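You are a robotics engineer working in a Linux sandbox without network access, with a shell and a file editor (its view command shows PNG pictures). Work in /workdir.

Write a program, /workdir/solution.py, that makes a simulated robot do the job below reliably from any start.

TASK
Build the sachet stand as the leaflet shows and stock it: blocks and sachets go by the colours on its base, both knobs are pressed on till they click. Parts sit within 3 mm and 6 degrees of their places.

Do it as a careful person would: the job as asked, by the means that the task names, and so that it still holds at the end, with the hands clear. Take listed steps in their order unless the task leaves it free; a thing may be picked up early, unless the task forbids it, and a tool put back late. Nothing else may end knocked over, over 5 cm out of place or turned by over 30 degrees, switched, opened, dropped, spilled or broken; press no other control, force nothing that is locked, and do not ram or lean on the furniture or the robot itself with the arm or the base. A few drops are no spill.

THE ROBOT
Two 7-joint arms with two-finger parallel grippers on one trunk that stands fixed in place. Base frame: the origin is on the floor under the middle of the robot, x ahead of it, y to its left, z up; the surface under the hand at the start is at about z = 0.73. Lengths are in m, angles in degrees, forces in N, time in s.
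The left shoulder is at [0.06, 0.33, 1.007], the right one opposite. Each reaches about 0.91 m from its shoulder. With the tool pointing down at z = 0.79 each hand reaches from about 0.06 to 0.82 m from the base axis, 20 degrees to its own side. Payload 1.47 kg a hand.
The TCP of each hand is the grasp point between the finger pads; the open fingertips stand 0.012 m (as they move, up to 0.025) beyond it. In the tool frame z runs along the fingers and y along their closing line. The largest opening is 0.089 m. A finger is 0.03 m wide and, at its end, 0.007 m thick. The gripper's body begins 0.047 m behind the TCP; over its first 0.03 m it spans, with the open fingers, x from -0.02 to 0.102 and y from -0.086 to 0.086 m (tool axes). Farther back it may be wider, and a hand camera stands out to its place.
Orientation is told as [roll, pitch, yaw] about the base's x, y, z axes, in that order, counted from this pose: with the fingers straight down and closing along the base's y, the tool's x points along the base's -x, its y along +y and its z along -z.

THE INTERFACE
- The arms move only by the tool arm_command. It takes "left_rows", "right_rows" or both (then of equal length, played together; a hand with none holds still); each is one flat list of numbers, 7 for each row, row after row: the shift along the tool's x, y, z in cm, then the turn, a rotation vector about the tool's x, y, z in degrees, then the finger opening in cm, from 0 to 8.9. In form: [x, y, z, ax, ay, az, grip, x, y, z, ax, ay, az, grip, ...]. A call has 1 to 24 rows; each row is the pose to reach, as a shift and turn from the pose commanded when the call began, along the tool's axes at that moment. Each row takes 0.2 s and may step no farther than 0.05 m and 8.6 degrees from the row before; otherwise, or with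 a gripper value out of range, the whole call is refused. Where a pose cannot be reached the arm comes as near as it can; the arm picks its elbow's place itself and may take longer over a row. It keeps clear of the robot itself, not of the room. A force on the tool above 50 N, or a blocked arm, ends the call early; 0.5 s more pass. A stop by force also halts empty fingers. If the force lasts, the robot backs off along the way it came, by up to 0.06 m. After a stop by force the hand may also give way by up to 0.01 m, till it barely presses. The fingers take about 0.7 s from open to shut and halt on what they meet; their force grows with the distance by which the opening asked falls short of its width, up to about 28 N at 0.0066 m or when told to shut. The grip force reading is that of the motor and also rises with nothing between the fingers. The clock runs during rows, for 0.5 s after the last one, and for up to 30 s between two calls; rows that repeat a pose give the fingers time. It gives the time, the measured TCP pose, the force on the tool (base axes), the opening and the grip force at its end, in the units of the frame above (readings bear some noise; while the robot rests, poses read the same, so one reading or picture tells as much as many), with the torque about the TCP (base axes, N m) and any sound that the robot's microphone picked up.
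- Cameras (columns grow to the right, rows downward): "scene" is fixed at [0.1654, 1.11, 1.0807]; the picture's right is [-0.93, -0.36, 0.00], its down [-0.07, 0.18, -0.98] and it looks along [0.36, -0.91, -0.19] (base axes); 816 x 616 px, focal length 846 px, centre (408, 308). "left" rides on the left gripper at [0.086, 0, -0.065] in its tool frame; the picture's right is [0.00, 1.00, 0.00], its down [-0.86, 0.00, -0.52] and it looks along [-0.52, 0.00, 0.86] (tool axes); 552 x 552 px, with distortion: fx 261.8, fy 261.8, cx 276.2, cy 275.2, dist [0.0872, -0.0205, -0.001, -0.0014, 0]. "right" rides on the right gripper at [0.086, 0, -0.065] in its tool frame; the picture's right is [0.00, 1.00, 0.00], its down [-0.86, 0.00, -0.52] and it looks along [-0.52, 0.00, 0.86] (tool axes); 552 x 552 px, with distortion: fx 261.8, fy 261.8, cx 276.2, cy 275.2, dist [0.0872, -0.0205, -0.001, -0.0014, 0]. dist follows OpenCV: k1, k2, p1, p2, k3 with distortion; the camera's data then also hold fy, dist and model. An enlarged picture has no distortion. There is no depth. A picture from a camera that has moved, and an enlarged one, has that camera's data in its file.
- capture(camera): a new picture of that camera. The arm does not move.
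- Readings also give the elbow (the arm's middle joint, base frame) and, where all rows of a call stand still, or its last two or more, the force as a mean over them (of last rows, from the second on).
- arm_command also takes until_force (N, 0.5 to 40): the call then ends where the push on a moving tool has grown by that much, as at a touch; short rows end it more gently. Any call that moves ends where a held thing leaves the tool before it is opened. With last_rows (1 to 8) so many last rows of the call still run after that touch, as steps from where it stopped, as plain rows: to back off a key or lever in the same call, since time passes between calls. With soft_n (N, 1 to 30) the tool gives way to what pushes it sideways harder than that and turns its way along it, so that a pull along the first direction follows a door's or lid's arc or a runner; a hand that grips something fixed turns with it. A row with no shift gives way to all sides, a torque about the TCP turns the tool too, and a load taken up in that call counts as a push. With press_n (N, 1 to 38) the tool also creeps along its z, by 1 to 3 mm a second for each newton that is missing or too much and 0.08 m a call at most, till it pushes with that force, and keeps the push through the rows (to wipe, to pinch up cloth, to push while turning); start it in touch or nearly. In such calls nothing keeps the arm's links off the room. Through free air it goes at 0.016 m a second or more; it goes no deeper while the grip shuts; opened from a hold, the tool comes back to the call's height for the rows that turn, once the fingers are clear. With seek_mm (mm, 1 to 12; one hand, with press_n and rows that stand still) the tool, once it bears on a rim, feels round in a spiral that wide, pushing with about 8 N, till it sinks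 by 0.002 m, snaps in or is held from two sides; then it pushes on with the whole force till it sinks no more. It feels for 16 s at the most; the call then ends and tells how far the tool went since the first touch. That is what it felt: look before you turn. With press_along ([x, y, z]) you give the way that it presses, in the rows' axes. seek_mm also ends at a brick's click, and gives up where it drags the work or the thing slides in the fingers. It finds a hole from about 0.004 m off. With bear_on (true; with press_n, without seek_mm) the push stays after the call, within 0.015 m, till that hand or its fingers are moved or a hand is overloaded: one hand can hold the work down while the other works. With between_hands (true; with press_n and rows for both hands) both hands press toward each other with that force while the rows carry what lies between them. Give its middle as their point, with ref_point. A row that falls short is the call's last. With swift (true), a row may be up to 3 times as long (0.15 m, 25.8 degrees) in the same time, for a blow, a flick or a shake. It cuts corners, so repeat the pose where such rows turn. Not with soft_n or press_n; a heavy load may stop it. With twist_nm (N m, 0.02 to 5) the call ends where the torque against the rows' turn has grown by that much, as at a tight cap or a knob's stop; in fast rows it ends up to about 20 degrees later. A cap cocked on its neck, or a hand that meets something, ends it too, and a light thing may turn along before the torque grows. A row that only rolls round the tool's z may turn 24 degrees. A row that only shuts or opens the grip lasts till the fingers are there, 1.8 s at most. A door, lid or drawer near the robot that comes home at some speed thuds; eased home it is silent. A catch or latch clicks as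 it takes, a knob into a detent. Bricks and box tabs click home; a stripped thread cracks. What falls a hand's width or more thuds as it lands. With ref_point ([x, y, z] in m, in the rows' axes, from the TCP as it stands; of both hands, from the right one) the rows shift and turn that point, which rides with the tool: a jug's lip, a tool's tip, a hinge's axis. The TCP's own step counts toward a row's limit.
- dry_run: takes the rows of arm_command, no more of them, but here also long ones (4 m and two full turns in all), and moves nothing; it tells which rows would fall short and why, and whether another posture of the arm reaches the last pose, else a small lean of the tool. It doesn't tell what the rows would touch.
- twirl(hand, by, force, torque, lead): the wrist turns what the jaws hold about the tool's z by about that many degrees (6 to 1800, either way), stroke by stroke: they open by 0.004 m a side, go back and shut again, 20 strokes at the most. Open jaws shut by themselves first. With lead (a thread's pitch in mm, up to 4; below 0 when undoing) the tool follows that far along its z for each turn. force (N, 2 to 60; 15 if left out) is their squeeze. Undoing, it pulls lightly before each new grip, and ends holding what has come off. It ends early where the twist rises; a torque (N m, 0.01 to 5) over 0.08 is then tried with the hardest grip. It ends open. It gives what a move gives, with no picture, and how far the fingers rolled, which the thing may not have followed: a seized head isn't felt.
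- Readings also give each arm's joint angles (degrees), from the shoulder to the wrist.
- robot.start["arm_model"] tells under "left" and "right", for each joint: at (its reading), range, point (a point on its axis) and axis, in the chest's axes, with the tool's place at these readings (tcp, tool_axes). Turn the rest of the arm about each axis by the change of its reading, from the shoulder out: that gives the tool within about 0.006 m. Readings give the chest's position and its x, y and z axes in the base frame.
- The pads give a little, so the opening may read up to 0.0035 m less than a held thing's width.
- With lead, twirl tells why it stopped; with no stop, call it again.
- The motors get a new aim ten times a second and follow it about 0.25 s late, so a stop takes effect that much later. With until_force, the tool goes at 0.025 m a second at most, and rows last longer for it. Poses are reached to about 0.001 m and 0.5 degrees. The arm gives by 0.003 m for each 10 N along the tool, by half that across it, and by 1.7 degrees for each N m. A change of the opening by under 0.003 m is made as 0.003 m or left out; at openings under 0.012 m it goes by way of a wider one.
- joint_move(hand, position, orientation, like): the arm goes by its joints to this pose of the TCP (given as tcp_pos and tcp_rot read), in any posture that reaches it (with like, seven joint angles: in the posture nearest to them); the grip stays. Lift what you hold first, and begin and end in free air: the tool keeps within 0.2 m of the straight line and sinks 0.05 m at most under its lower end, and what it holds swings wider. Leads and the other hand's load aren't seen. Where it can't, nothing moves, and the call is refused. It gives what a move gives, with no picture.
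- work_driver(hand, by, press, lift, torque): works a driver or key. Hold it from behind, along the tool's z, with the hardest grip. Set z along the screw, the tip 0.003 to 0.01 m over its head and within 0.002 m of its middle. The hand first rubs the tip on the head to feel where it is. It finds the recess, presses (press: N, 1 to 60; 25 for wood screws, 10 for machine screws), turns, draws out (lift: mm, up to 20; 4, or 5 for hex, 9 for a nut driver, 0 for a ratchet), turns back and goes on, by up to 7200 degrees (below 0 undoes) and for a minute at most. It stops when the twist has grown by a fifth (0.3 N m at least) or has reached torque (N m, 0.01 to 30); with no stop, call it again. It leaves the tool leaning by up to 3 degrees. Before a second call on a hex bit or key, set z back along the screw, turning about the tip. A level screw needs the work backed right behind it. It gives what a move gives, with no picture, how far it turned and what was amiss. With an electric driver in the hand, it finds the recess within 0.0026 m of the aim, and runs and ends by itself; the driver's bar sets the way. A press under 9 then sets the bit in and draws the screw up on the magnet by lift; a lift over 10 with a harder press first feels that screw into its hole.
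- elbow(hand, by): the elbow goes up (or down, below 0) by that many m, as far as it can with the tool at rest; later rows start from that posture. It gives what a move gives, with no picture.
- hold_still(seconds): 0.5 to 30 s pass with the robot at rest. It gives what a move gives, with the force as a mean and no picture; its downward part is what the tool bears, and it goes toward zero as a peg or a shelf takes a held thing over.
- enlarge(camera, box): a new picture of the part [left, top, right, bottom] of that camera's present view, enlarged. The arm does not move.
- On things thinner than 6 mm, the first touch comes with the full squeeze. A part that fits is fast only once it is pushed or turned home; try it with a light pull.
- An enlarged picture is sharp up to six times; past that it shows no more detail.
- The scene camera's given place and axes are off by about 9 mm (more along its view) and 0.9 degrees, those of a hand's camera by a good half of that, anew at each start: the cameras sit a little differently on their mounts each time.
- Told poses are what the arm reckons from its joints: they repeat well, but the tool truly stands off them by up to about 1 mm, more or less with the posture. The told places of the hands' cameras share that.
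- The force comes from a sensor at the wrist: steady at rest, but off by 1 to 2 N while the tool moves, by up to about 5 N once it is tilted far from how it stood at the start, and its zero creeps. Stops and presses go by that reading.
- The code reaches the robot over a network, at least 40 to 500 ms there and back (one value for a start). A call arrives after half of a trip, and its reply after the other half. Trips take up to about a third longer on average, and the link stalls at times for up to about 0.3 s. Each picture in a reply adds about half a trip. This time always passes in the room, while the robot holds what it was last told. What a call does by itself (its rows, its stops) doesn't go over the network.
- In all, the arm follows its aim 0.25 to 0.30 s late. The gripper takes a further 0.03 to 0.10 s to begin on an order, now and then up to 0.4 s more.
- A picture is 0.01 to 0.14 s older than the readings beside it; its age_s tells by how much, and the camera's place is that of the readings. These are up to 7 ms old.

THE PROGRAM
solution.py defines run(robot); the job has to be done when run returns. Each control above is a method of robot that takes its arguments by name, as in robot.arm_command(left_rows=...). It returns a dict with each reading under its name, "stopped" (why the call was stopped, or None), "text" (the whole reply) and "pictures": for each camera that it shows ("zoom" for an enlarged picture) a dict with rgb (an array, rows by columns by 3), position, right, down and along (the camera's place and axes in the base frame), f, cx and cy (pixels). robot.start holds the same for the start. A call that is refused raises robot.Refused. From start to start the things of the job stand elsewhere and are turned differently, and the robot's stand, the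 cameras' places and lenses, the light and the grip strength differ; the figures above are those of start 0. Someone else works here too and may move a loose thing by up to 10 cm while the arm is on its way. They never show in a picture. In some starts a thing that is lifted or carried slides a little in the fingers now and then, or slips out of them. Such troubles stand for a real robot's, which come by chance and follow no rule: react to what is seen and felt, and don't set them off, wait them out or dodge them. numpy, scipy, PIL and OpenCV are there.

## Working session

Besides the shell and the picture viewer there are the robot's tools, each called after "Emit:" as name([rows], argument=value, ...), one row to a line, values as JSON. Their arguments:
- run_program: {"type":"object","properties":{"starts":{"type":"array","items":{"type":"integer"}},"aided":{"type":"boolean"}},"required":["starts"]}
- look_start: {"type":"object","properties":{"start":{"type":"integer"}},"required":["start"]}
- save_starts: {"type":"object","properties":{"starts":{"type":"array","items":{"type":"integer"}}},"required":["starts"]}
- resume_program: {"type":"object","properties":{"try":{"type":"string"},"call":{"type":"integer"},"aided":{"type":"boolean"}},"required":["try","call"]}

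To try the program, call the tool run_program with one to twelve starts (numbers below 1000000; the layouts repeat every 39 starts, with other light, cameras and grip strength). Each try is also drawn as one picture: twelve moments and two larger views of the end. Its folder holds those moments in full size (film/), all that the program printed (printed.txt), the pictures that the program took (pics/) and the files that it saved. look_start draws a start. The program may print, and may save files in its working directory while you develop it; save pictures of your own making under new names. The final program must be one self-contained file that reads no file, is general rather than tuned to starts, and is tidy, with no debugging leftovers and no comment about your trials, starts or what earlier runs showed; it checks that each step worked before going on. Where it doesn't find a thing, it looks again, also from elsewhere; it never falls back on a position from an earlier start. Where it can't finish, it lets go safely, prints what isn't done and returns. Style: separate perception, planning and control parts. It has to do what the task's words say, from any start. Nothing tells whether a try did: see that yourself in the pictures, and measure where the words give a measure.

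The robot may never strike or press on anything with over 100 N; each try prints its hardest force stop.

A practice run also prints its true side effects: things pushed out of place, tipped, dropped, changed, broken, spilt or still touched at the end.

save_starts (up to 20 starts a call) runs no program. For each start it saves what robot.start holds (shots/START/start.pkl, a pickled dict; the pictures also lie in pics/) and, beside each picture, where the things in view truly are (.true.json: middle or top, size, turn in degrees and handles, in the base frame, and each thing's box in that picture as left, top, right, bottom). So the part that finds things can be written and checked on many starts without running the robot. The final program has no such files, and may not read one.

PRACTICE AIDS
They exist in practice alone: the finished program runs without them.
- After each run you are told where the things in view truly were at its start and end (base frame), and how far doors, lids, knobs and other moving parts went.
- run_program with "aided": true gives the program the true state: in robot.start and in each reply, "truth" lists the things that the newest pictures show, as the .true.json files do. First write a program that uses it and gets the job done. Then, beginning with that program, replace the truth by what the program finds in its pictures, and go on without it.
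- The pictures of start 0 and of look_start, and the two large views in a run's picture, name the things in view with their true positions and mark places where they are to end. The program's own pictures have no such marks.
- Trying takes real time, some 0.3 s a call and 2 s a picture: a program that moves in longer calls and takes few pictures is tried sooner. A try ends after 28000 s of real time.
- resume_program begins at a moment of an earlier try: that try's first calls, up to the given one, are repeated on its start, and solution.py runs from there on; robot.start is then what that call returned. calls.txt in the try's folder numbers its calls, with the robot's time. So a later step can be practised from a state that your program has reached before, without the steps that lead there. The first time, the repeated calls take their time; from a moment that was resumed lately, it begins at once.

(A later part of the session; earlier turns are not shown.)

View /workdir/runs/043_start70/film.png

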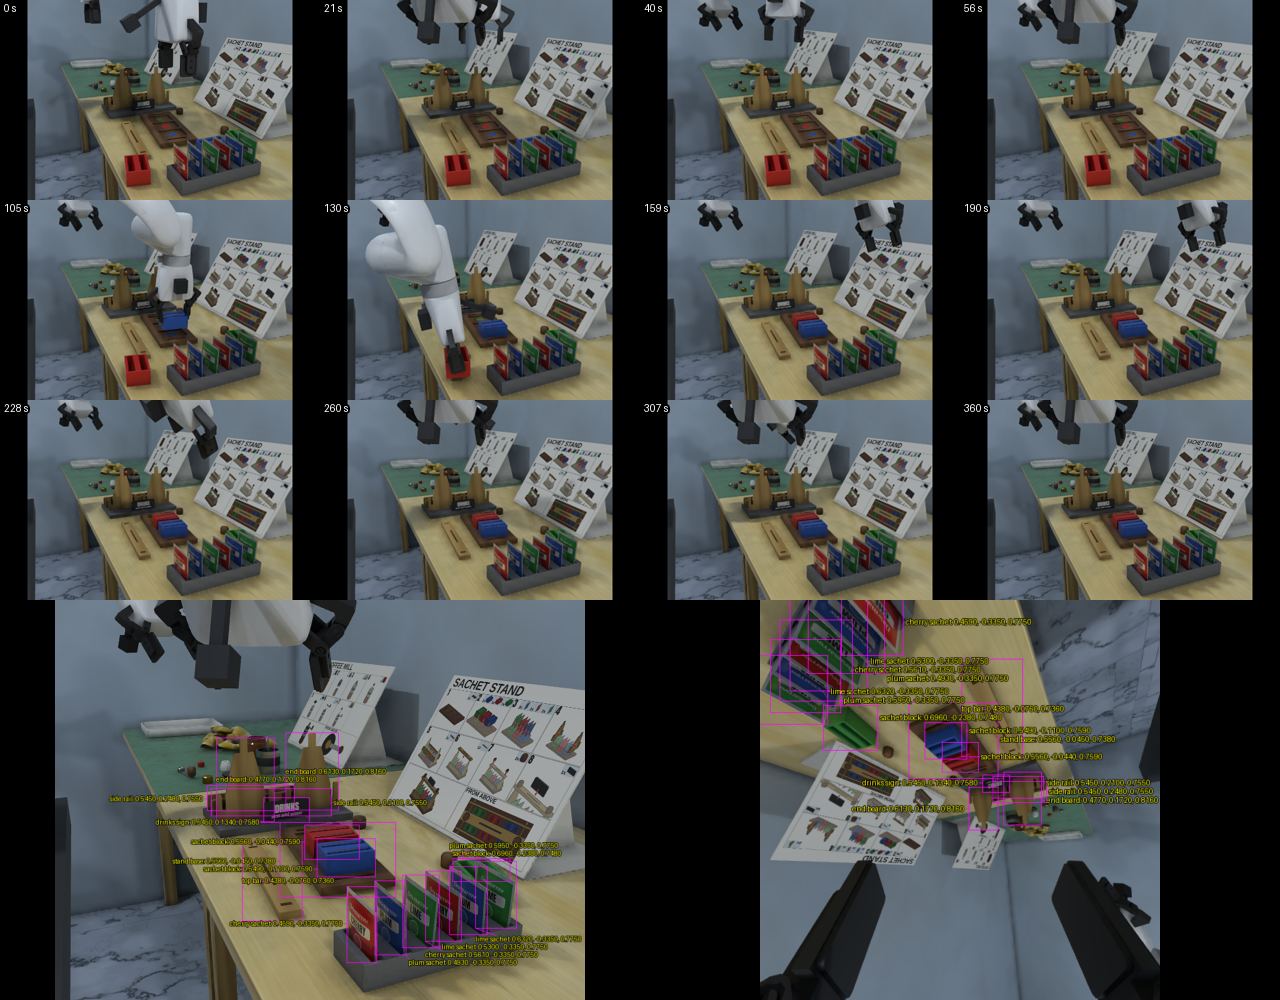

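```bash
cd /workdir; ls runs/043_start70/ | head -40; cat src/58_leaflet.py src/42_search.py; cat dev/rp.py | head -30
```

```text
calls.txt
film
film.png
fits
log.txt
pics
printed.txt
solution.py
state_032.pkl
state_040.pkl
state_055.pkl
state_062.pkl
state_077.pkl
# ----------------------------------------------------------------------------
# Planning, part 4: the leaflet's steps, and where to look from.
# ----------------------------------------------------------------------------

class Step:
    """One part to be fitted: its place on the base, and the earlier steps whose parts receive it."""

    def __init__(self, kind, T, colour=None, rests_on=(), span=30.0):
        self.kind, self.T, self.colour, self.rests_on, self.span = kind, T, colour, list(rests_on), span
        self.thing, self.done = None, False
        self.releases = self.presses = self.dead_ends = 0

    def __str__(self):
        return f"{self.colour} {self.kind.name}" if self.colour else self.kind.name

    @property
    def contacts(self):
        """The two points, in the seat's frame, where the part's foot first meets the stand."""
        return np.array([(-self.span, 0, self.kind.entry), (self.span, 0, self.kind.entry)], float)

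    @property
    def shifted_contacts(self):
        """Where these points are, given how the parts that receive it stand."""
        ends = (self.rests_on[0].thing, self.rests_on[-1].thing)
        return [apply(inv(self.T) @ end.T @ inv(end.home) @ self.T, point) for end, point in zip(ends, self.contacts)]

    def seat(self, base):
        """Where the part has to go."""
        if not self.rests_on:
            return base.world @ self.T
        a, b = self.shifted_contacts
        yaw = np.degrees(np.arctan2(b[1] - a[1], b[0] - a[0]))
        return base.world @ self.T @ pose((*(a + b)[:2] / 2, 0), yaw)

    def nearest_turn(self, seat, T):
        """The turn about its upright axis that takes the part at T nearest to the seat's heading."""
        yaw = heading(inv(seat) @ T)
        return pose(yaw=yaw if self.kind is KNOB else 180 * round(yaw / 180))

    def takes(self, thing):
        return thing.kind is self.kind and thing.colour == self.colour

    def seated(self, base, thing):
        """Whether the thing sits in this step's place; a knob may still wait for its press, a sachet lean in its slot."""
        seat = self.seat(base)
        miss = untwist(inv(seat @ self.nearest_turn(seat, thing.world)) @ thing.world)
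        tilt = {SACHET: 9, KNOB: 9, SIGN: min(1.5 + self.releases, 5.5)}.get(self.kind, 4)
        return (np.linalg.norm(miss[:2]) < (4.5 if self.kind is SACHET else 2.8)
                and abs(miss[2]) < (7 if self.kind is KNOB else 2) and np.linalg.norm(miss[3:]) < tilt)

    def accept(self, base, thing):
        """Make the thing a part of the stand."""
        thing.attach(base)
        thing.home = self.T @ self.nearest_turn(self.T, thing.T)
        self.thing, self.done = thing, self.kind is not KNOB

    def trials(self):
        """For each fresh look, the offsets at which to feel for the opening; a sachet turns in the fingers if it is rubbed."""
        if self.kind is SACHET:
            return [[(x, 0)] for x in (0, 0, 1.3, -1.3, 2.2, -2.2)]
        spiral = [(0.6 + 0.14 * k) * np.array([np.cos(2.4 * k + 0.9), np.sin(2.4 * k + 0.9)]) for k in range(9)]
        return [[(0, 0)] + [way * self.kind.feel * aside for aside in spiral] for way in (1, -1, 1.4)]


def leaflet_steps(dots):
    blocks = [Step(BLOCK, pose((x, 0, POCKET_FLOOR), 90), colour) for x, colour in zip(POCKETS, dots)]
    sachets = [Step(SACHET, block.T @ shift(0, y, 4), block.colour, [block]) for block in blocks for y in (13.5, -13.5)]
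    boards = [Step(BOARD, pose((x, 0, 6), 90)) for x in (-105, 105)]
    rails = [Step(RAIL, shift(0, y, 16), None, boards, 105) for y in (42, -42)]
    bar = Step(BAR, shift(0, 0, 141), None, boards, 105)
    knobs = [Step(KNOB, board.T @ shift(z=147), None, [board], 7) for board in boards]
    return [*blocks, *sachets, *boards, *rails, bar, *knobs, Step(SIGN, shift(0, 0, 145), None, [bar], 45)]


def aimed(target, distance, yaw, pitch):
    """The tool pose of that yaw and pitch whose camera looks at the target from that far."""
    T = tool_pose((0, 0, 0), yaw, pitch)
    return shift(*(np.asarray(target) - apply(T @ CAMERA, distance * UP))) @ T


def outward(arm):
    return np.sign(arm.shoulder[1])


def overhead(arm, x, y):
    """A pose for looking straight down on that place of the table."""
    bearing = np.degrees(np.arctan2(y - arm.shoulder[1], x - arm.shoulder[0]))
    return arm.pulled_in(aimed((x, y, TABLE), 440, 180 + bearing / 2, 25), 30)


def ring_poses(arm, x, y):
    """For each of five sides, the poses from which to look down on that place, the best first."""
    target = shift(x, y, TABLE + 20)
    bearing = np.degrees(np.arctan2(y - arm.shoulder[1], x - arm.shoulder[0]))
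    above = aimed((0, 0, 0), 370, 180 + bearing / 2, 31)
    for side in bearing + np.arange(36, 360, 72):
        options = (arm.pulled_in(target @ pose(yaw=side, pitch=tilt) @ pose(yaw=spin - side) @ raised(above, higher), 25)
                   for tilt, higher in ((24, 0), (14, 50)) for spin in (0, -60, 60))
        yield [T for T in options if arm.easy_posture(T) is not None]


def calibration_poses(arm, base):
    target = base.middle
    bearing = np.degrees(np.arctan2(*(target - arm.shoulder)[1::-1]))
    return [arm.pulled_in(aimed(target, 390, bearing + outward(arm) * turn, pitch), 30)
            for turn, pitch in ((95, 8), (180, 25), (265, 8))]


def watch_pose(arm, base):
    """Where the idle hand waits: beside the stand, out of the way, with its camera on it."""
    for azimuth in range(50, 95, 5):
        T = aimed(base.middle + 145 * UP, 445, -outward(arm) * azimuth, -37)
        if (T @ CAMERA)[0, 3] > 300:
            break
    return arm.pulled_in(T, 30)
# ----------------------------------------------------------------------------
# Perception, part 3: finding a part that has fallen, however it lies.
# ----------------------------------------------------------------------------

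DEPTHS = TABLE + np.r_[-2:70:0.8, 70:210:1.2]
SLANTS = np.radians(np.arange(-72, 73, 9))


def painted(view, tint):
    """Where the picture shows that tint."""
    return likeness(tint_of(view.tone, np.percentile(view.tone[::8, ::8, 1], 60)), tint) > 0.1


def resemblance(views, thing, others):
    """The share of the thing's visible surface that has its tint."""
    corners = apply(thing.world, thing.shape.wire)
    inner = (corners + np.random.default_rng(0).permutation(corners)) / 2
    hits = [painted(view, thing.tint)[tuple(view.project(inner[view.shows(inner, others)]).astype(int).T[::-1])] for view in views]
    return np.concatenate([*hits, np.zeros(20)]).mean()


def right_way_up(views, thing, bodies):
    """From -1 to 1: whether the part's marks are lighter than the places where they would be if it were upside down."""
    marks = thing.kind.marks
    pair = apply(thing.world, marks), apply(thing.world, marks * (1, 1, -1) + thing.shape.high[2] * UP)
    lighter = [np.zeros(5)]
    for view in views if len(marks) else ():
        here, there = (lookup(view.tone, view.project(points)[None])[0].mean(1) for points in pair)
        lighter.append((here - there)[view.shows(pair[0], bodies) & view.shows(pair[1], bodies)])
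    return np.tanh(np.concatenate(lighter).mean() / 0.15)


class Crests:
    """The thin edges of a view.  Each spans a plane with the eye."""

    def __init__(self, view):
        slope = np.gradient(view.tone, axis=1) + 1j * np.gradient(view.tone, axis=0)
        doubled = ndimage.gaussian_filter((slope ** 2).mean(2), 0.7)
        size, across = np.sqrt(np.abs(doubled)).astype(np.float32), np.exp(0.5j * np.angle(doubled))
        across, pixels = np.dstack([across.real, across.imag]), np.dstack(np.meshgrid(*map(np.arange, view.size)))
        ahead, behind = (lookup(size, pixels + side * across) for side in (1, -1))
        crest = (size > ahead) & (size >= behind) & (size > 1.2 * view.grain + 0.006)
        crest &= size > 0.3 * ndimage.maximum_filter(size, 7)
        crest[0, 0] = True
        centred = pixels + across * ((ahead - behind) / np.maximum(4 * size - 2 * ahead - 2 * behind, 1e-9))[..., None]
        self.view, self.eye, self.pixels = view, view.T[:3, 3], centred[crest]
        self.rays = unit(view.rays(self.pixels))
        self.planes = unit(np.cross(self.rays, view.rays(self.pixels + across[crest][:, ::-1] * (1, -1))))
        self.away, nearest = ndimage.distance_transform_edt(~crest, return_indices=True)
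        self.nearest = (np.cumsum(crest) - 1).reshape(crest.shape)[tuple(nearest)]

    def vouch(self, points):
        """How well each point lies on an edge of this view, and that edge's plane."""
        column, row = np.rint(self.view.project(points)).clip(0, self.view.size - 1).astype(int).T
        planes = self.planes[self.nearest[row, column]]
        miss = ((points - self.eye) * planes).sum(1)
        return (self.away[row, column] < 3) * np.exp(-0.5 * (miss / 0.8) ** 2), planes


def edge_cloud(views, tint, bodies):
    """Points on edges by that tint that the views agree on, off the table and the bodies, and the edges' directions."""
    crests, found = [Crests(view) for view in views], []
    for own in crests:
        beside = ndimage.maximum_filter(ndimage.minimum_filter(painted(own.view, tint), 3), 23)
        chosen = np.flatnonzero(beside[tuple(own.pixels.astype(int).clip(0, own.view.size - 1).T[::-1])])
        chosen = chosen[::len(chosen) // 3000 + 1]
        rays, planes = own.rays[chosen], own.planes[chosen]
        points = own.eye + (rays[:, None] * ((DEPTHS - own.eye[2]) / rays[:, 2:])[..., None]).reshape(-1, 3)
        votes = [other.vouch(points) for other in crests if other is not own]
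        likely = np.flatnonzero(sum(weight for weight, _ in votes) > 1.7)
        ray = likely // len(DEPTHS)
        ways = np.stack([np.cross(rays, planes), rays], axis=1)[ray].transpose(0, 2, 1) @ [np.cos(SLANTS), np.sin(SLANTS)]
        agreed = sum(weight[likely, None] * np.exp(-0.5 * ((plane[likely, None] @ ways)[:, 0] / 0.09) ** 2)
                     for weight, plane in votes)
        points, ways = points[likely], np.take_along_axis(ways, agreed.argmax(1)[:, None, None], 2)[..., 0]
        height = points[:, 2] - TABLE
        for body in bodies:
            roughness = 1 if isinstance(body, Thing) else 8
            height = np.minimum(height, body.shape.distances(apply(inv(body.world), points), 2.0 * roughness) / roughness)
        score = agreed.max(1) * np.where(height < -3, 0, np.where(height < 1.5, 1.25, 1))
        order = np.lexsort((-score, ray))
        best = order[np.unique(ray[order], return_index=True)[1]]
        best = best[(score[best] > 0.9 + 0.33 * len(votes)) & (height[best] >= 1.5)]
        found.append(np.c_[points[best], ways[best]])
    return np.hsplit(np.vstack(found), 2)


def straight_runs(points, ways, count):
    """Frames on the longest straight edges of the cloud, with z along them."""
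    def members(point, way):
        offsets = points - point
        return ((np.linalg.norm(np.cross(offsets, way), axis=1) < 1.5 + 0.05 * np.abs(offsets @ way))
                & (np.abs(offsets @ way) < 35) & (np.abs(ways @ way) > 0.94))

    runs = [members(point, way) for point, way in zip(points[::3], ways[::3])]
    unused, frames = np.ones(len(points), bool), []
    while runs and len(frames) < count:
        run = max(runs, key=lambda r: (r & unused).sum())
        if (run & unused).sum() < 6:
            break
        unused &= ~run
        middle = points[run].mean(0)
        frames.append(along(middle, np.linalg.svd(points[run] - middle, full_matrices=False)[2][0]))
    return frames


def along(point, way):
    T, x = shift(*point), unit(np.cross(way, np.eye(3)[np.abs(way).argmin()]))
    T[:3, :3] = np.c_[x, np.cross(way, x), way]
    return T


@functools.lru_cache(maxsize=None)
def edge_distances(shape):
    """The distance from the shape's edges for each millimetre cube in and around it."""
    clear, (points, tangents) = np.ones((shape.high - shape.low).astype(int) + 25, bool), shape.drawn
    for step in (-1, 0, 1):
        clear[tuple(np.rint(points + step * tangents - shape.low + 12).astype(int).T)] = False
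    return ndimage.distance_transform_edt(clear).astype(np.float32)


def explained(shape, backs, points, width):
    """How many of the points lie on the shape's edges, for each of the inverse poses."""
    field = edge_distances(shape)
    local = (backs[:, :3].astype(np.float32) @ np.c_[points, np.ones(len(points))].T.astype(np.float32))
    cells = (local + (12.5 - shape.low)[:, None].astype(np.float32)).astype(np.int32)
    nearness = np.exp(-0.5 * (field / width) ** 2).ravel()
    return nearness[np.ravel_multi_index(tuple(cells.transpose(1, 0, 2)), field.shape, mode="clip")].sum(1)


def fallen_poses(thing, views, bodies, count=8):
    """The poses in which the thing best explains the edges that the bodies do not."""
    shape, (points, ways) = thing.shape, edge_cloud(views, thing.tint, bodies)
    random = np.random.default_rng(0)
    anchors = np.array([along(point, side * way) for point, way in zip(*shape.drawn) for side in (1, -1)
                        if point[0] + 1e-3 * point[1] >= 0])
    spins = np.array([pose(yaw=angle) for angle in np.arange(0, 360, np.clip(400 / shape.radius, 5, 12))])
    found = []
    for frame in straight_runs(points, ways, 10):
        near = random.permutation(points[np.linalg.norm(points - frame[:3, 3], axis=1) < 2 * shape.radius])
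        backs = (anchors[:, None] @ (spins @ inv(frame))).reshape(-1, 4, 4)
        backs = backs[np.argsort(-explained(shape, backs, near[:120], 3.5))[:12]]
        for scale in (1.0, 0.6, 0.3, 0.15):
            nudges = scale * random.normal(size=(150, 6)) * np.repeat([2.5, 150 / shape.radius], 3)
            tries = shift(*shape.middle) @ np.array([np.eye(4), *map(twist, nudges)]) @ shift(*-shape.middle) @ backs[:, None]
            scores = explained(shape, tries.reshape(-1, 4, 4), near[:250], 1 + 2 * scale).reshape(len(backs), -1)
            backs = tries[np.arange(len(backs)), scores.argmax(1)]
        found += zip(explained(shape, backs, points, 1.2), map(inv, backs))
    return distinct([T for _, T in sorted(found, key=lambda f: -f[0])], shape)[:count]


def rolled_poses(thing, views, bodies, poses):
    """The ways in which a round part may rest at the places where these poses show its tint best."""
    middle, places = thing.shape.middle, []
    for T in sorted(poses, key=lambda T: -resemblance(views, Thing(thing.kind, T), bodies)):
        if all(np.linalg.norm(apply(T, middle) - place) > 12 for place in places):
            places.append(apply(T, middle))
    turns = [(0, 0), (0, 180), *((yaw, 90) for yaw in range(0, 360, 30))]
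    return [pose(place, *turn) @ shift(*-middle) for place in places[:3] for turn in turns]


def distinct(poses, shape):
    """The poses without those in which the shape stands as in an earlier one."""
    kept = []
    for T in poses:
        if all(np.linalg.norm(apply(T, shape.middle) - apply(other, shape.middle)) > 4 or T[:3, 2] @ other[:3, 2] < 0.99
               or abs(T[:3, 0] @ other[:3, 0]) < 0.99 and not isinstance(shape, Turned) for other in kept):
            kept.append(T)
    return kept


def upside_down(shape):
    return shift(*shape.middle) @ pose(roll=180) @ shift(*-shape.middle)


def settled(shape, T, room):
    """The pose made exactly level, if the shape all but lies flat on the table or on one of the room's bodies."""
    if isinstance(shape, Turned) and 10 < lean(T) < 170:
        T = T @ pose(yaw=np.degrees(np.arctan2(T[2, 1], T[2, 0])))
    axis = T[:3, np.abs(T[2, :3]).argmax()]
    tilt = np.degrees(np.cross(axis, UP * np.sign(axis[2])))
    middle = apply(T, shape.middle)
    flat = shift(*middle) @ twist(np.r_[0, 0, 0, tilt]) @ shift(*-middle) @ T
    floors = [TABLE] + [high[2] for low, high in room.bounds if ((low < middle) & (middle < high))[:2].all()]
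    flat = raised(flat, min(np.array(floors) - apply(flat, shape.corners)[:, 2].min(), key=abs))
    return flat if np.abs(apply(flat, shape.corners) - apply(T, shape.corners)).max() < 2.0 else T
"""replay tools: from rp import *; sc,views,a,k=fitcase('011_start0',84)"""
from tools import *
exec(compile(open('/workdir/dev/dbg.py').read(),'dbg','exec'),globals())
P=_p; G_=_g; load_=_load; Thing.lost=False
def _recover(s,views,thing):
    r=s.finds(views,thing)
    if r: s.restore(thing,max(r,key=lambda f:f[0])[2])
    return bool(r)
Scene.recover=_recover
def rundir(r):
    r=str(r); return (glob.glob(f'/workdir/runs/{r}') or glob.glob(f'/workdir/runs/{int(r):03d}_*'))[0]
def fitcase(run,n,which=0):
    d=rundir(run); f=sorted(glob.glob(f'{d}/fits/fit_{n:03d}_*.pkl'))[which]
    sc,views,a,k=_load(f); _views(views,d); return sc,views,a,k,f.split('_')[-1][:-4]
def report(sc): return ' '.join('%s:%d/%.2f' % (str(b).replace(' ', '_'), b.seen, b.support) for b in sc.things if b.sought and b.seen)
if __name__=='__main__':
    ims=[]
    for n in sys.argv[2:]:
        sc,views,a,k,name=fitcase(sys.argv[1],int(n)); r=getattr(sc,name)(views,*a,**k); print(name,r,report(sc))
        ims+=[overlay(v,sc.bodies,gain=1.3) for v in views]
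    sheet(ims,min(3,len(ims)) if len(ims)!=4 else 2)
```

```bash
cd /workdir; cat src/45_scene.py src/80_crew.py
```

```text
# ----------------------------------------------------------------------------
# Perception, part 4: the scene as it is believed to be, and bringing it up to date.
# ----------------------------------------------------------------------------

ON_TABLE = (3, 3, 0.2, 0.05, 0.05, 3)
IN_RACK = (1.0, 0.6, 0.1, 2.0, 0.2, 0.7)
IN_FINGERS = (2.0, 0.8, 2.0, 0.5, 2.5, 0.5)
ANYHOW = (2, 2, 2, 3, 3, 3)
ROLLING = (5, 5, 5, 14, 14, 0)
SLIDES = ((0, 0), (-3, 0), (-9, 0), (4, 0), (9, 0), (16, 0), (4, 9), (4, -9))
SWINGS = tuple(itertools.product((-6, 2, 10), (-35, -26, -17, -9, 9, 17, 26, 35)))
STAND_ERROR = (1.5, 1.5, 0, 0, 0, 0.6)
ARM_ERROR = (1.0, 1.0, 1.0, 0.15, 0.15, 0.15)
MOUNT_ERROR = (5, 5, 5, 0.7, 0.7, 0.7)
CONTENTS = {PLATE_RACK: PLATE_SLOTS, SACHET_RACK: [(SACHET, T) for T in SACHET_SLOTS]}
SEEN = 0.45


def fit(views, bodies, spreads, searches=(), widths=(0.8, 0.4, 0.2)):
    """Fit the frames in spreads; each (frame, spans) of searches is first sought widely."""
    prepare(bodies, spreads)
    for frame, spans in searches:
        hunt(views, bodies, frame, spans)
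        frame.prior = frame.T.copy()
    refine(views, bodies, widths)


def levelled(T):
    return pose((T[0, 3], T[1, 3], TABLE), heading(T))


def seen(body, least=SEEN):
    return body.seen >= 20 and body.support >= least


class Scene:
    def __init__(self):
        self.things, self.scenery = [], []
        self.bare = np.zeros(GRID.shape[:2], bool)

    @property
    def bodies(self):
        return [t for t in self.things if not (t.lost and t.kind.grips)] + self.scenery

    def all(self, kind, colour=None):
        return [t for t in self.things if t.kind is kind and colour in (None, t.colour)]

    @property
    def base(self):
        return self.all(BASE)[0]

    def without(self, *things):
        return [b for b in self.bodies if b not in things]

    def over_bare_table(self, points):
        cells = np.rint((points[:, :2] - GRID[0, 0]) / CELL).astype(int).clip(0, np.array(self.bare.shape) - 1)
        return self.bare[tuple(cells.T)].all()

    def free_places(self, thing, radius, near, count):
        """Places of bare table with that much room for the thing, as close to near as may be."""
        roomy = CELL * ndimage.distance_transform_edt(self.bare)[::5, ::5] > radius
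        points = np.c_[GRID[::5, ::5][roomy], np.full(roomy.sum(), TABLE + 4)]
        for body in self.without(thing):
            points = points[body.shape.distance(apply(inv(body.world), points)) > radius + 15]
        places = []
        while len(points) and len(places) < count:
            places.append(points[np.linalg.norm(points[:, :2] - near, axis=1).argmin()])
            points = points[np.linalg.norm(points - places[-1], axis=1) > 70]
        return [shift(x, y, TABLE) for x, y, _ in places]

    def identify(self, views, kind, colour=None):
        """Find one more part of that kind standing on the table and add it to the scene; None if there is none."""
        room, tried, best = Room(self.bodies), [], (0.0, None)
        found = [s for view in views for s in sightings(view, kind, colour or kind.tint, 4)]
        for score, T in sorted(found, key=lambda s: -s[0]):
            if len(tried) == 6 or score < 0.12:
                break
            if any(gap(T, other)[0] < 8 for other in tried) or room.buries(apply(T, kind.shape.middle)):
                continue
            tried.append(T)
            for turn in (0, 180) if kind is PLATE_RACK else (0,):
                thing = Thing(kind, T @ pose(yaw=turn), colour=colour)
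                group = [thing] + [Thing(k, slot, thing) for k, slot in CONTENTS.get(kind, ())]
                searches = [(thing, (reach, reach, 0, 0, 0, 4)) for reach in ((16, 5) if kind in CONTENTS else (9,))]
                fit(views, self.bodies + group, {thing: ON_TABLE}, searches, widths=(1.0, 0.5))
                support = sum(t.matched for t in group) / max(sum(t.seen for t in group), 40)
                if support >= (0.55 if kind is PLATE_RACK else SEEN):
                    best = max(best, (support * (0.5 + score), group), key=lambda b: b[0])
        if best[1] is None:
            return None
        self.things += best[1]
        return best[1][0]

    def calibrate(self, views):
        """Find how the cameras sit on their mounts, from pictures of the base out of several directions."""
        base, mounts = self.base, list(dict.fromkeys(v.mount for v in views))
        wide = [v for v in views if v.focal[0] < 300]
        for view in wide:
            view.drift.T = np.eye(4)
        anchor = base.T.copy()
        for view in wide:
            base.T = anchor.copy()
            fit([view], [base], {base: ON_TABLE}, [(base, (22, 22, 10, 0, 0, 3))] * 2, widths=(1.0,))
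            view.drift.T = inv(view.tool) @ anchor @ inv(base.T) @ view.tool
        base.T = anchor
        for widths in ((1.0, 0.6), (0.5, 0.3, 0.2)):
            prepare([base], {base: (20, 20, 0.4, 0.05, 0.05, 5)})
            for mount in mounts:
                mount.prior, mount.spread = np.eye(4), np.array(MOUNT_ERROR, float)
            for view in views:
                view.drift.prior, view.drift.spread = np.eye(4), np.array(ARM_ERROR) / 2
            refine(wide if widths[0] == 1.0 else views, [base], widths)
        for mount in mounts:
            mount.loosen(FIXED)
        base.T = levelled(base.T)
        return seen(base)

    def locate(self, views, thing, reach=6.0):
        """Bring the pose of a part that waits on the table or in its rack up to date.  Tells whether it is there."""
        root, bodies = thing.chain[-1], self.bodies
        contents = [t for t in self.things if t.parent is root]
        before = {frame: frame.T.copy() for frame in [root, *contents]}
        footing = Frame(shift(*root.middle))
        root.attach(footing)
        prepare(bodies, {footing: ON_TABLE, **dict.fromkeys(contents, IN_RACK)})
        leaning = [t for t in contents if t.kind is SACHET]
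        for sachet in leaning:
            sachet.sought = False
        hunt(views, bodies, footing, (reach, reach, 0, 0, 0, 4))
        footing.prior = footing.T.copy()
        for sachet in leaning:
            sachet.sought = True
            hunt(views, bodies, sachet, (1.5, 0.8, 0, 4.5, 0, 0), 2)
        refine(views, bodies)
        root.attach(None)
        if not seen(thing):
            for frame, T in before.items():
                frame.T = T
        return seen(thing)

    def align(self, views):
        """Fit the racks and the base, and with them the drift of the arm in each of the views."""
        for rack in self.all(SACHET_RACK):
            self.locate(views, rack, 2)
        roots = [t for t in self.bodies if t in self.things and not t.kind.grips and not t.lost]
        prepare(self.bodies, {root: (0.5, 0.5, 0, 0, 0, 0.2) for root in roots})
        for view in views:
            view.drift.loosen(ARM_ERROR)
        refine(views, self.bodies, (1.0, 0.6, 0.3))
        for view in views:
            view.drift.loosen(FIXED)

    def plausible(self, views, thing, others):
        """Whether the thing may lie as it has been fitted: it shows, has its tint and is not sunk into anything."""
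        plates = Room([t for t in others if t in self.things and not (t.kind.stands or thing.kind.stands)])
        return (seen(thing, 0.6) and plates.leeway([(thing.shape, np.eye(4))], thing.world, 1.0, -3.0) > -2.5
                and not Room(others).buries(thing.middle) and resemblance(views, thing, others) > 0.45)

    def finds(self, views, thing):
        """The poses in which the views show a lost thing, as (evidence, whether it is beyond doubt, pose)."""
        wide, close = ([v for v in views if (v.focal[0] < 300) == is_wide] for is_wide in (True, False))
        self.align(close)
        group = [t for t in self.things if thing in t.chain]
        others, shape, was, parent = self.without(*group), thing.shape, thing.world, thing.parent
        starts = [T @ pose(yaw=180 * round(heading(inv(T) @ was) / 180)) for view in wide if thing.kind.stands
                  for _, T in sightings(view, thing.kind, thing.tint, 2)]
        if thing.kind.grips:
            starts += [T @ flip for T in fallen_poses(thing, close, others) for flip in (np.eye(4), upside_down(shape))]
        spans, results = np.array(ANYHOW if thing.kind.grips else (8, 8, 0, 0, 0, 3)), []
        if thing.kind is KNOB:
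            starts, spans = starts + rolled_poses(thing, close, others, starts), np.array(ROLLING)
        for T in distinct([was, *starts], shape):
            centre = Frame(T @ shift(*shape.middle))
            thing.attach(centre, T)
            fit(close, others + group, {centre: spans}, [(centre, spans)], (0.8, 0.4))
            misses = sum(np.linalg.norm(thing.middle - place) < 25 for place in thing.missed_at)
            if misses < 3 and self.plausible(close, thing, others):
                evidence = sum(2 * t.matched - t.seen for t in group) * 0.3 ** misses
                evidence *= 1 + 0.25 * right_way_up(close, thing, others + group)
                results.append((evidence, not thing.kind.grips or thing.support > 0.7 and not misses, thing.world))
        thing.attach(parent, was)
        return results

    def restore(self, thing, T):
        """Note that a lost thing has been found at T."""
        others = self.without(*(t for t in self.things if thing in t.chain))
        thing.attach(thing.parent if gap(T, thing.world)[0] < 4 else None, settled(thing.shape, T, Room(others)))
        thing.lost = False

    def read_colour(self, views, thing):
        """The colour of a sachet, from the upper part of its faces."""
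        face = [(x, y, z) for x in range(-27, 28, 3) for y in (-4.5, 4.5) for z in range(46, 78, 3)]
        prepare(self.bodies, {})
        return colour_at(views, apply(thing.world, face), self.bodies)

    def read_dots(self, views):
        """The colours of the dots in the base's pockets."""
        prepare(self.bodies, {})
        dots = [np.vstack([circle(x, 0, r, POCKET_FLOOR, 8) for r in (3, 7)]) for x in POCKETS]
        return [colour_at(views, apply(self.base.world, dot), self.without(self.base)) for dot in dots]

    def fit_stand(self, views, drift, mover, spread, starts, spans):
        """Fit the stand and the arms' drifts, and then whatever rides on the frame mover as well.

        The views of the watching arm place the stand; those of the working arm, whose drift is given, follow.
        """
        base, bodies = self.base, self.bodies
        frame = [t for t in self.things if t.parent is base and t.kind is not SACHET and t is not mover]
        prepare(bodies, {base: STAND_ERROR, mover: spread, **{t: t.kind.slack for t in frame}})
        for view in views:
            view.drift.prior, view.drift.spread = np.eye(4), np.array(ARM_ERROR)
        for thing in self.things:
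            thing.sought = thing is base or thing in frame
            thing.prior = thing.home if thing in frame else thing.prior
        steady = [v for v in views if v.drift is not drift]
        hunt(steady, bodies, base, (4, 4, 0, 0, 0, 1), 2, pull=0.03)
        refine(steady, bodies, (0.8, 0.4))
        for board in (t for t in frame if t.kind is BOARD):
            hunt(steady, bodies, board, (0, 0, 0, 3, 0, 0), 2, pull=0.05, draws=300)
        hunt([v for v in views if v not in steady], bodies, drift, (4.5, 4.5, 2, 0, 0, 0), 2, pull=0.15)
        refine(views, bodies, (0.6, 0.3))
        for thing in self.things:
            thing.sought |= mover in thing.chain
        hunt_from(views, bodies, mover, starts, spans)
        refine(views, bodies, (0.4, 0.2))

    def hold_search(self, load, moves):
        """How loose a held part's pose is, the starts from which to seek it after these moves, and how widely."""
        hold = load.parent
        down = -hold.world[2, :3] * [1, 0, 1]
        wobble = np.array((0, 0.2, 0, 1, 0, 1)) * (load.kind is SACHET)
        starts = [hold.T @ shift(*(slid * down)) @ pose(pitch=turn) for slid, turn in moves]
        return IN_FINGERS + 2.5 * wobble, starts, (5, 0, 5, 0, 5, 0) + 5 * wobble

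    def measure(self, views, load):
        """Fit the stand and the held part, which may have slid in the fingers.  Tells whether that shows."""
        for moves in (SLIDES, SWINGS):
            self.fit_stand(views, load.parent.parent, load.parent, *self.hold_search(load, moves))
            if load.support > 0.85:
                break
        return seen(load)

    def gauge(self, views, load):
        """Fit a part that is held in mid-air, and the drift of the arm that holds it.  Tells whether it shows."""
        hold, drift = load.parent, load.parent.parent
        for moves in (SLIDES, SWINGS):
            spread, starts, spans = self.hold_search(load, moves)
            prepare(self.bodies, {hold: np.add(spread, (0, 0.5, 0, 1, 0, 1)), drift: ARM_ERROR})
            hunt_from(views, self.bodies, hold, starts, np.add(spans, (0, 1.5, 0, 2, 0, 2)))
            refine(views, self.bodies)
            if load.support > 0.85:
                break
        return seen(load)

    def inspect(self, views, drift, thing):
        """Fit a part that has been let go on the stand.  Tells whether it shows."""
        starts = [thing.T, raised(thing.T, thing.kind.entry)]
        self.fit_stand(views, drift, thing, (1, 1, 2, 2, 1, 1), starts, (2, 2, 4, 4, 2, 0))
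        return seen(thing)
# ----------------------------------------------------------------------------
# Control, part 2: both hands move through the scene and look at it.
# ----------------------------------------------------------------------------

HIGH = 1050.0
KIT = [(PLATE_RACK, None, 1), (SACHET_RACK, None, 1), *((BLOCK, c, 1) for c in COLOURS), (BAR, None, 1), (KNOB, None, 2)]
LOOKOUTS = [(x, y) for x in (520, 740) for y in (0, 240, -240)]


class Crew:
    def __init__(self, robot):
        readings = dict(robot.start)
        self.hands = left, right = [Hand(robot, side, readings) for side in ("left", "right")]
        left.partner, right.partner = right, left
        self.scene = Scene()

    def room_for(self, hand):
        return Room(self.scene.without(hand.load) + [hand.partner.body()])

    def way(self, hand, goal):
        return route(hand.arm, self.room_for(hand), hand.pieces, hand.T, hand.joints, goal)

    def travel(self, hand, goal):
        """Take the hand to goal over everything; an empty hand also gets an easy posture."""
        path, easy = self.way(hand, goal), hand.arm.easy_posture(goal, 5)
        if easy is not None and (path is None or not hand.load and np.abs(hand.arm.follow(hand.joints, path)[0] - easy).max() > 60):
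            self.unwind(hand, goal)
            path = self.way(hand, goal)
        if path is None:
            raise Trouble(f"the {hand.side} arm has no free way")
        hand.drift.T = np.eye(4)
        hand.go(*path, rest=1)

    def unwind(self, hand, goal):
        """Rise, and swing into an easy posture over goal."""
        height = CEILING if hand.load else HIGH
        start, end = (hand.arm.pulled_in(raised(T, max(0.0, height - T[2, 3])), 30) for T in (hand.T, goal))
        if hand.T[2, 3] < height - 10:
            hand.move(start)
        joints = hand.arm.easy_posture(end, 5)
        if joints is not None:
            self.swing(hand, joints)

    def swing(self, hand, joints, splits=2):
        """Take the arm into that posture, in halves if the robot refuses the whole.  Tells whether it got there."""
        postures = np.linspace(hand.joints, joints, 13)
        return hand.swing(joints) or (
            splits and self.room_for(hand).free(hand.pieces, [hand.arm.forward(p)[0] for p in postures], 30, 60)
            and all(self.swing(hand, posture, splits - 1) for posture in postures[6::6]))

    def stand_by(self, hand):
        if gap(hand.T, hand.berth)[0] > 25:
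            self.travel(hand, hand.berth)
        hand.open()

    def look(self, hand, points=None, drift=None):
        """A list with the hand's view, enlarged around the points if any are given."""
        picture = hand.picture(points)
        if picture is None:
            return []
        view = View(picture, hand.mount, drift)
        hand.sync(view)
        view.screens = [hand.body(camera=False), hand.partner.body()]
        return [view]

    def look_from_aside(self, hand, points):
        """A view from a little beside the plane between the fingers, in which a plate shows only its edge."""
        front, room, views = hand.aim, self.room_for(hand), []
        for T in (front @ shift(y=aside) for aside in (55, -55)):
            if not views and room.free(hand.pieces, line(front, T), 12) and hand.arm.follow(hand.joints, [T])[1] > 4:
                hand.move(T, rest=1)
                views = self.look(hand, points)
                hand.go(front, rest=1)
        return views

    def look_twice(self, hand, *regions):
        """Views of each region from the working hand and from the other, which also shows the whole stand."""
        stand, other = apply(self.scene.base.world, box(-130, 130, -60, 60, 0, 100)), hand.partner
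        views = self.look(other, np.vstack([stand, *regions]), other.drift)
        for k, points in enumerate(regions):
            views += self.look(hand, points, hand.drift)
            views += self.look(other, points, other.drift) if k or len(regions) == 1 else []
        return views

    def look_around(self, x, y):
        """Whole and enlarged views of a place on the table from several sides."""
        hand, views = min(self.hands, key=lambda h: (bool(h.load), abs(h.berth[1, 3] - y))), []
        self.stand_by(hand.partner)
        for options in ring_poses(hand.arm, x, y):
            for T in options:
                with contextlib.suppress(Trouble):
                    self.travel(hand, T)
                    hand.open()
                    views += self.look(hand) + self.look(hand, circle(x, y, 170, TABLE + 20))
                    break
        return views

    def lookouts(self, near):
        """Yield sets of views of the table, beginning near that place."""
        for place in [near, *sorted(LOOKOUTS, key=lambda p: np.hypot(p[0] - near[0], p[1] - near[1]))]:
            yield self.look_around(*place)

    def moor(self):
        """Give each hand its place beside the stand."""
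        for hand in self.hands:
            hand.berth = watch_pose(hand.arm, self.scene.base)

    def search(self, thing):
        """Find a lost thing again, looking on from place to place while there is doubt."""
        best = (-np.inf, False, None)
        for views in self.lookouts(thing.middle[:2]):
            best = _, sure, T = max([best, *self.scene.finds(views, thing)], key=lambda find: find[0])
            if sure:
                break
        if T is None:
            raise Stuck(f"the {thing} is not to be found")
        self.scene.restore(thing, T)
        if thing is self.scene.base:
            self.moor()

    def find(self, views, kind, colour=None):
        """Add a part that stands on the table to the scene, looking from elsewhere if the views do not show it."""
        if not any(self.scene.identify(some, kind, colour) for some in itertools.chain([views], self.lookouts((620, 0)))):
            raise Stuck(f"the {kind.name} is not to be found")

    def survey(self):
        """Calibrate the cameras on the base and find all parts.  Returns the colours of the base's dots."""
        scene, views = self.scene, []
        for hand in self.hands:
            hand.berth = overhead(hand.arm, 620, 200 * outward(hand.arm))
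            self.unwind(hand, hand.berth)
        for hand in self.hands:
            views += self.look(hand)
        if not any(scene.identify([view], BASE) for view in views):
            self.find(views, BASE)
        above, around = list(views), []
        self.moor()
        self.stand_by(self.hands[1])
        for hand in self.hands:
            for k, T in enumerate([*calibration_poses(hand.arm, scene.base), hand.berth]):
                self.travel(hand, T)
                around += self.look(hand) + self.look(hand, apply(scene.base.T, 1.1 * BASE.shape.corners))
                above += around[-2:-1] if k == 1 else []
        if not scene.calibrate(views + around):
            raise Stuck("the cameras do not agree on the base")
        for kind, colour, count in KIT:
            for _ in range(count):
                self.find(above, kind, colour)
        leaflet = find_leaflet(above, scene.base)
        scene.scenery += [leaflet] if leaflet else []
        scene.bare = bare_table(above, scene.things)
        return self.read_colours(views + around)

    def read_colours(self, views):
        """Tell the colours of the sachets and of the dots, looking closer while they do not add up."""
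        scene = self.scene
        for _ in range(4):
            for sachet in scene.all(SACHET):
                sachet.colour = scene.read_colour(views, sachet) or sachet.colour
            dots = scene.read_dots(views)
            if any(len(scene.all(SACHET, colour)) != 2 for colour in COLOURS):
                views = views + self.look_around(*scene.all(SACHET_RACK)[0].middle[:2])
            elif set(dots) != set(COLOURS):
                views = views + self.look_around(*scene.base.middle[:2])
            else:
                return dots
        raise Stuck("the colours cannot be told apart")
```

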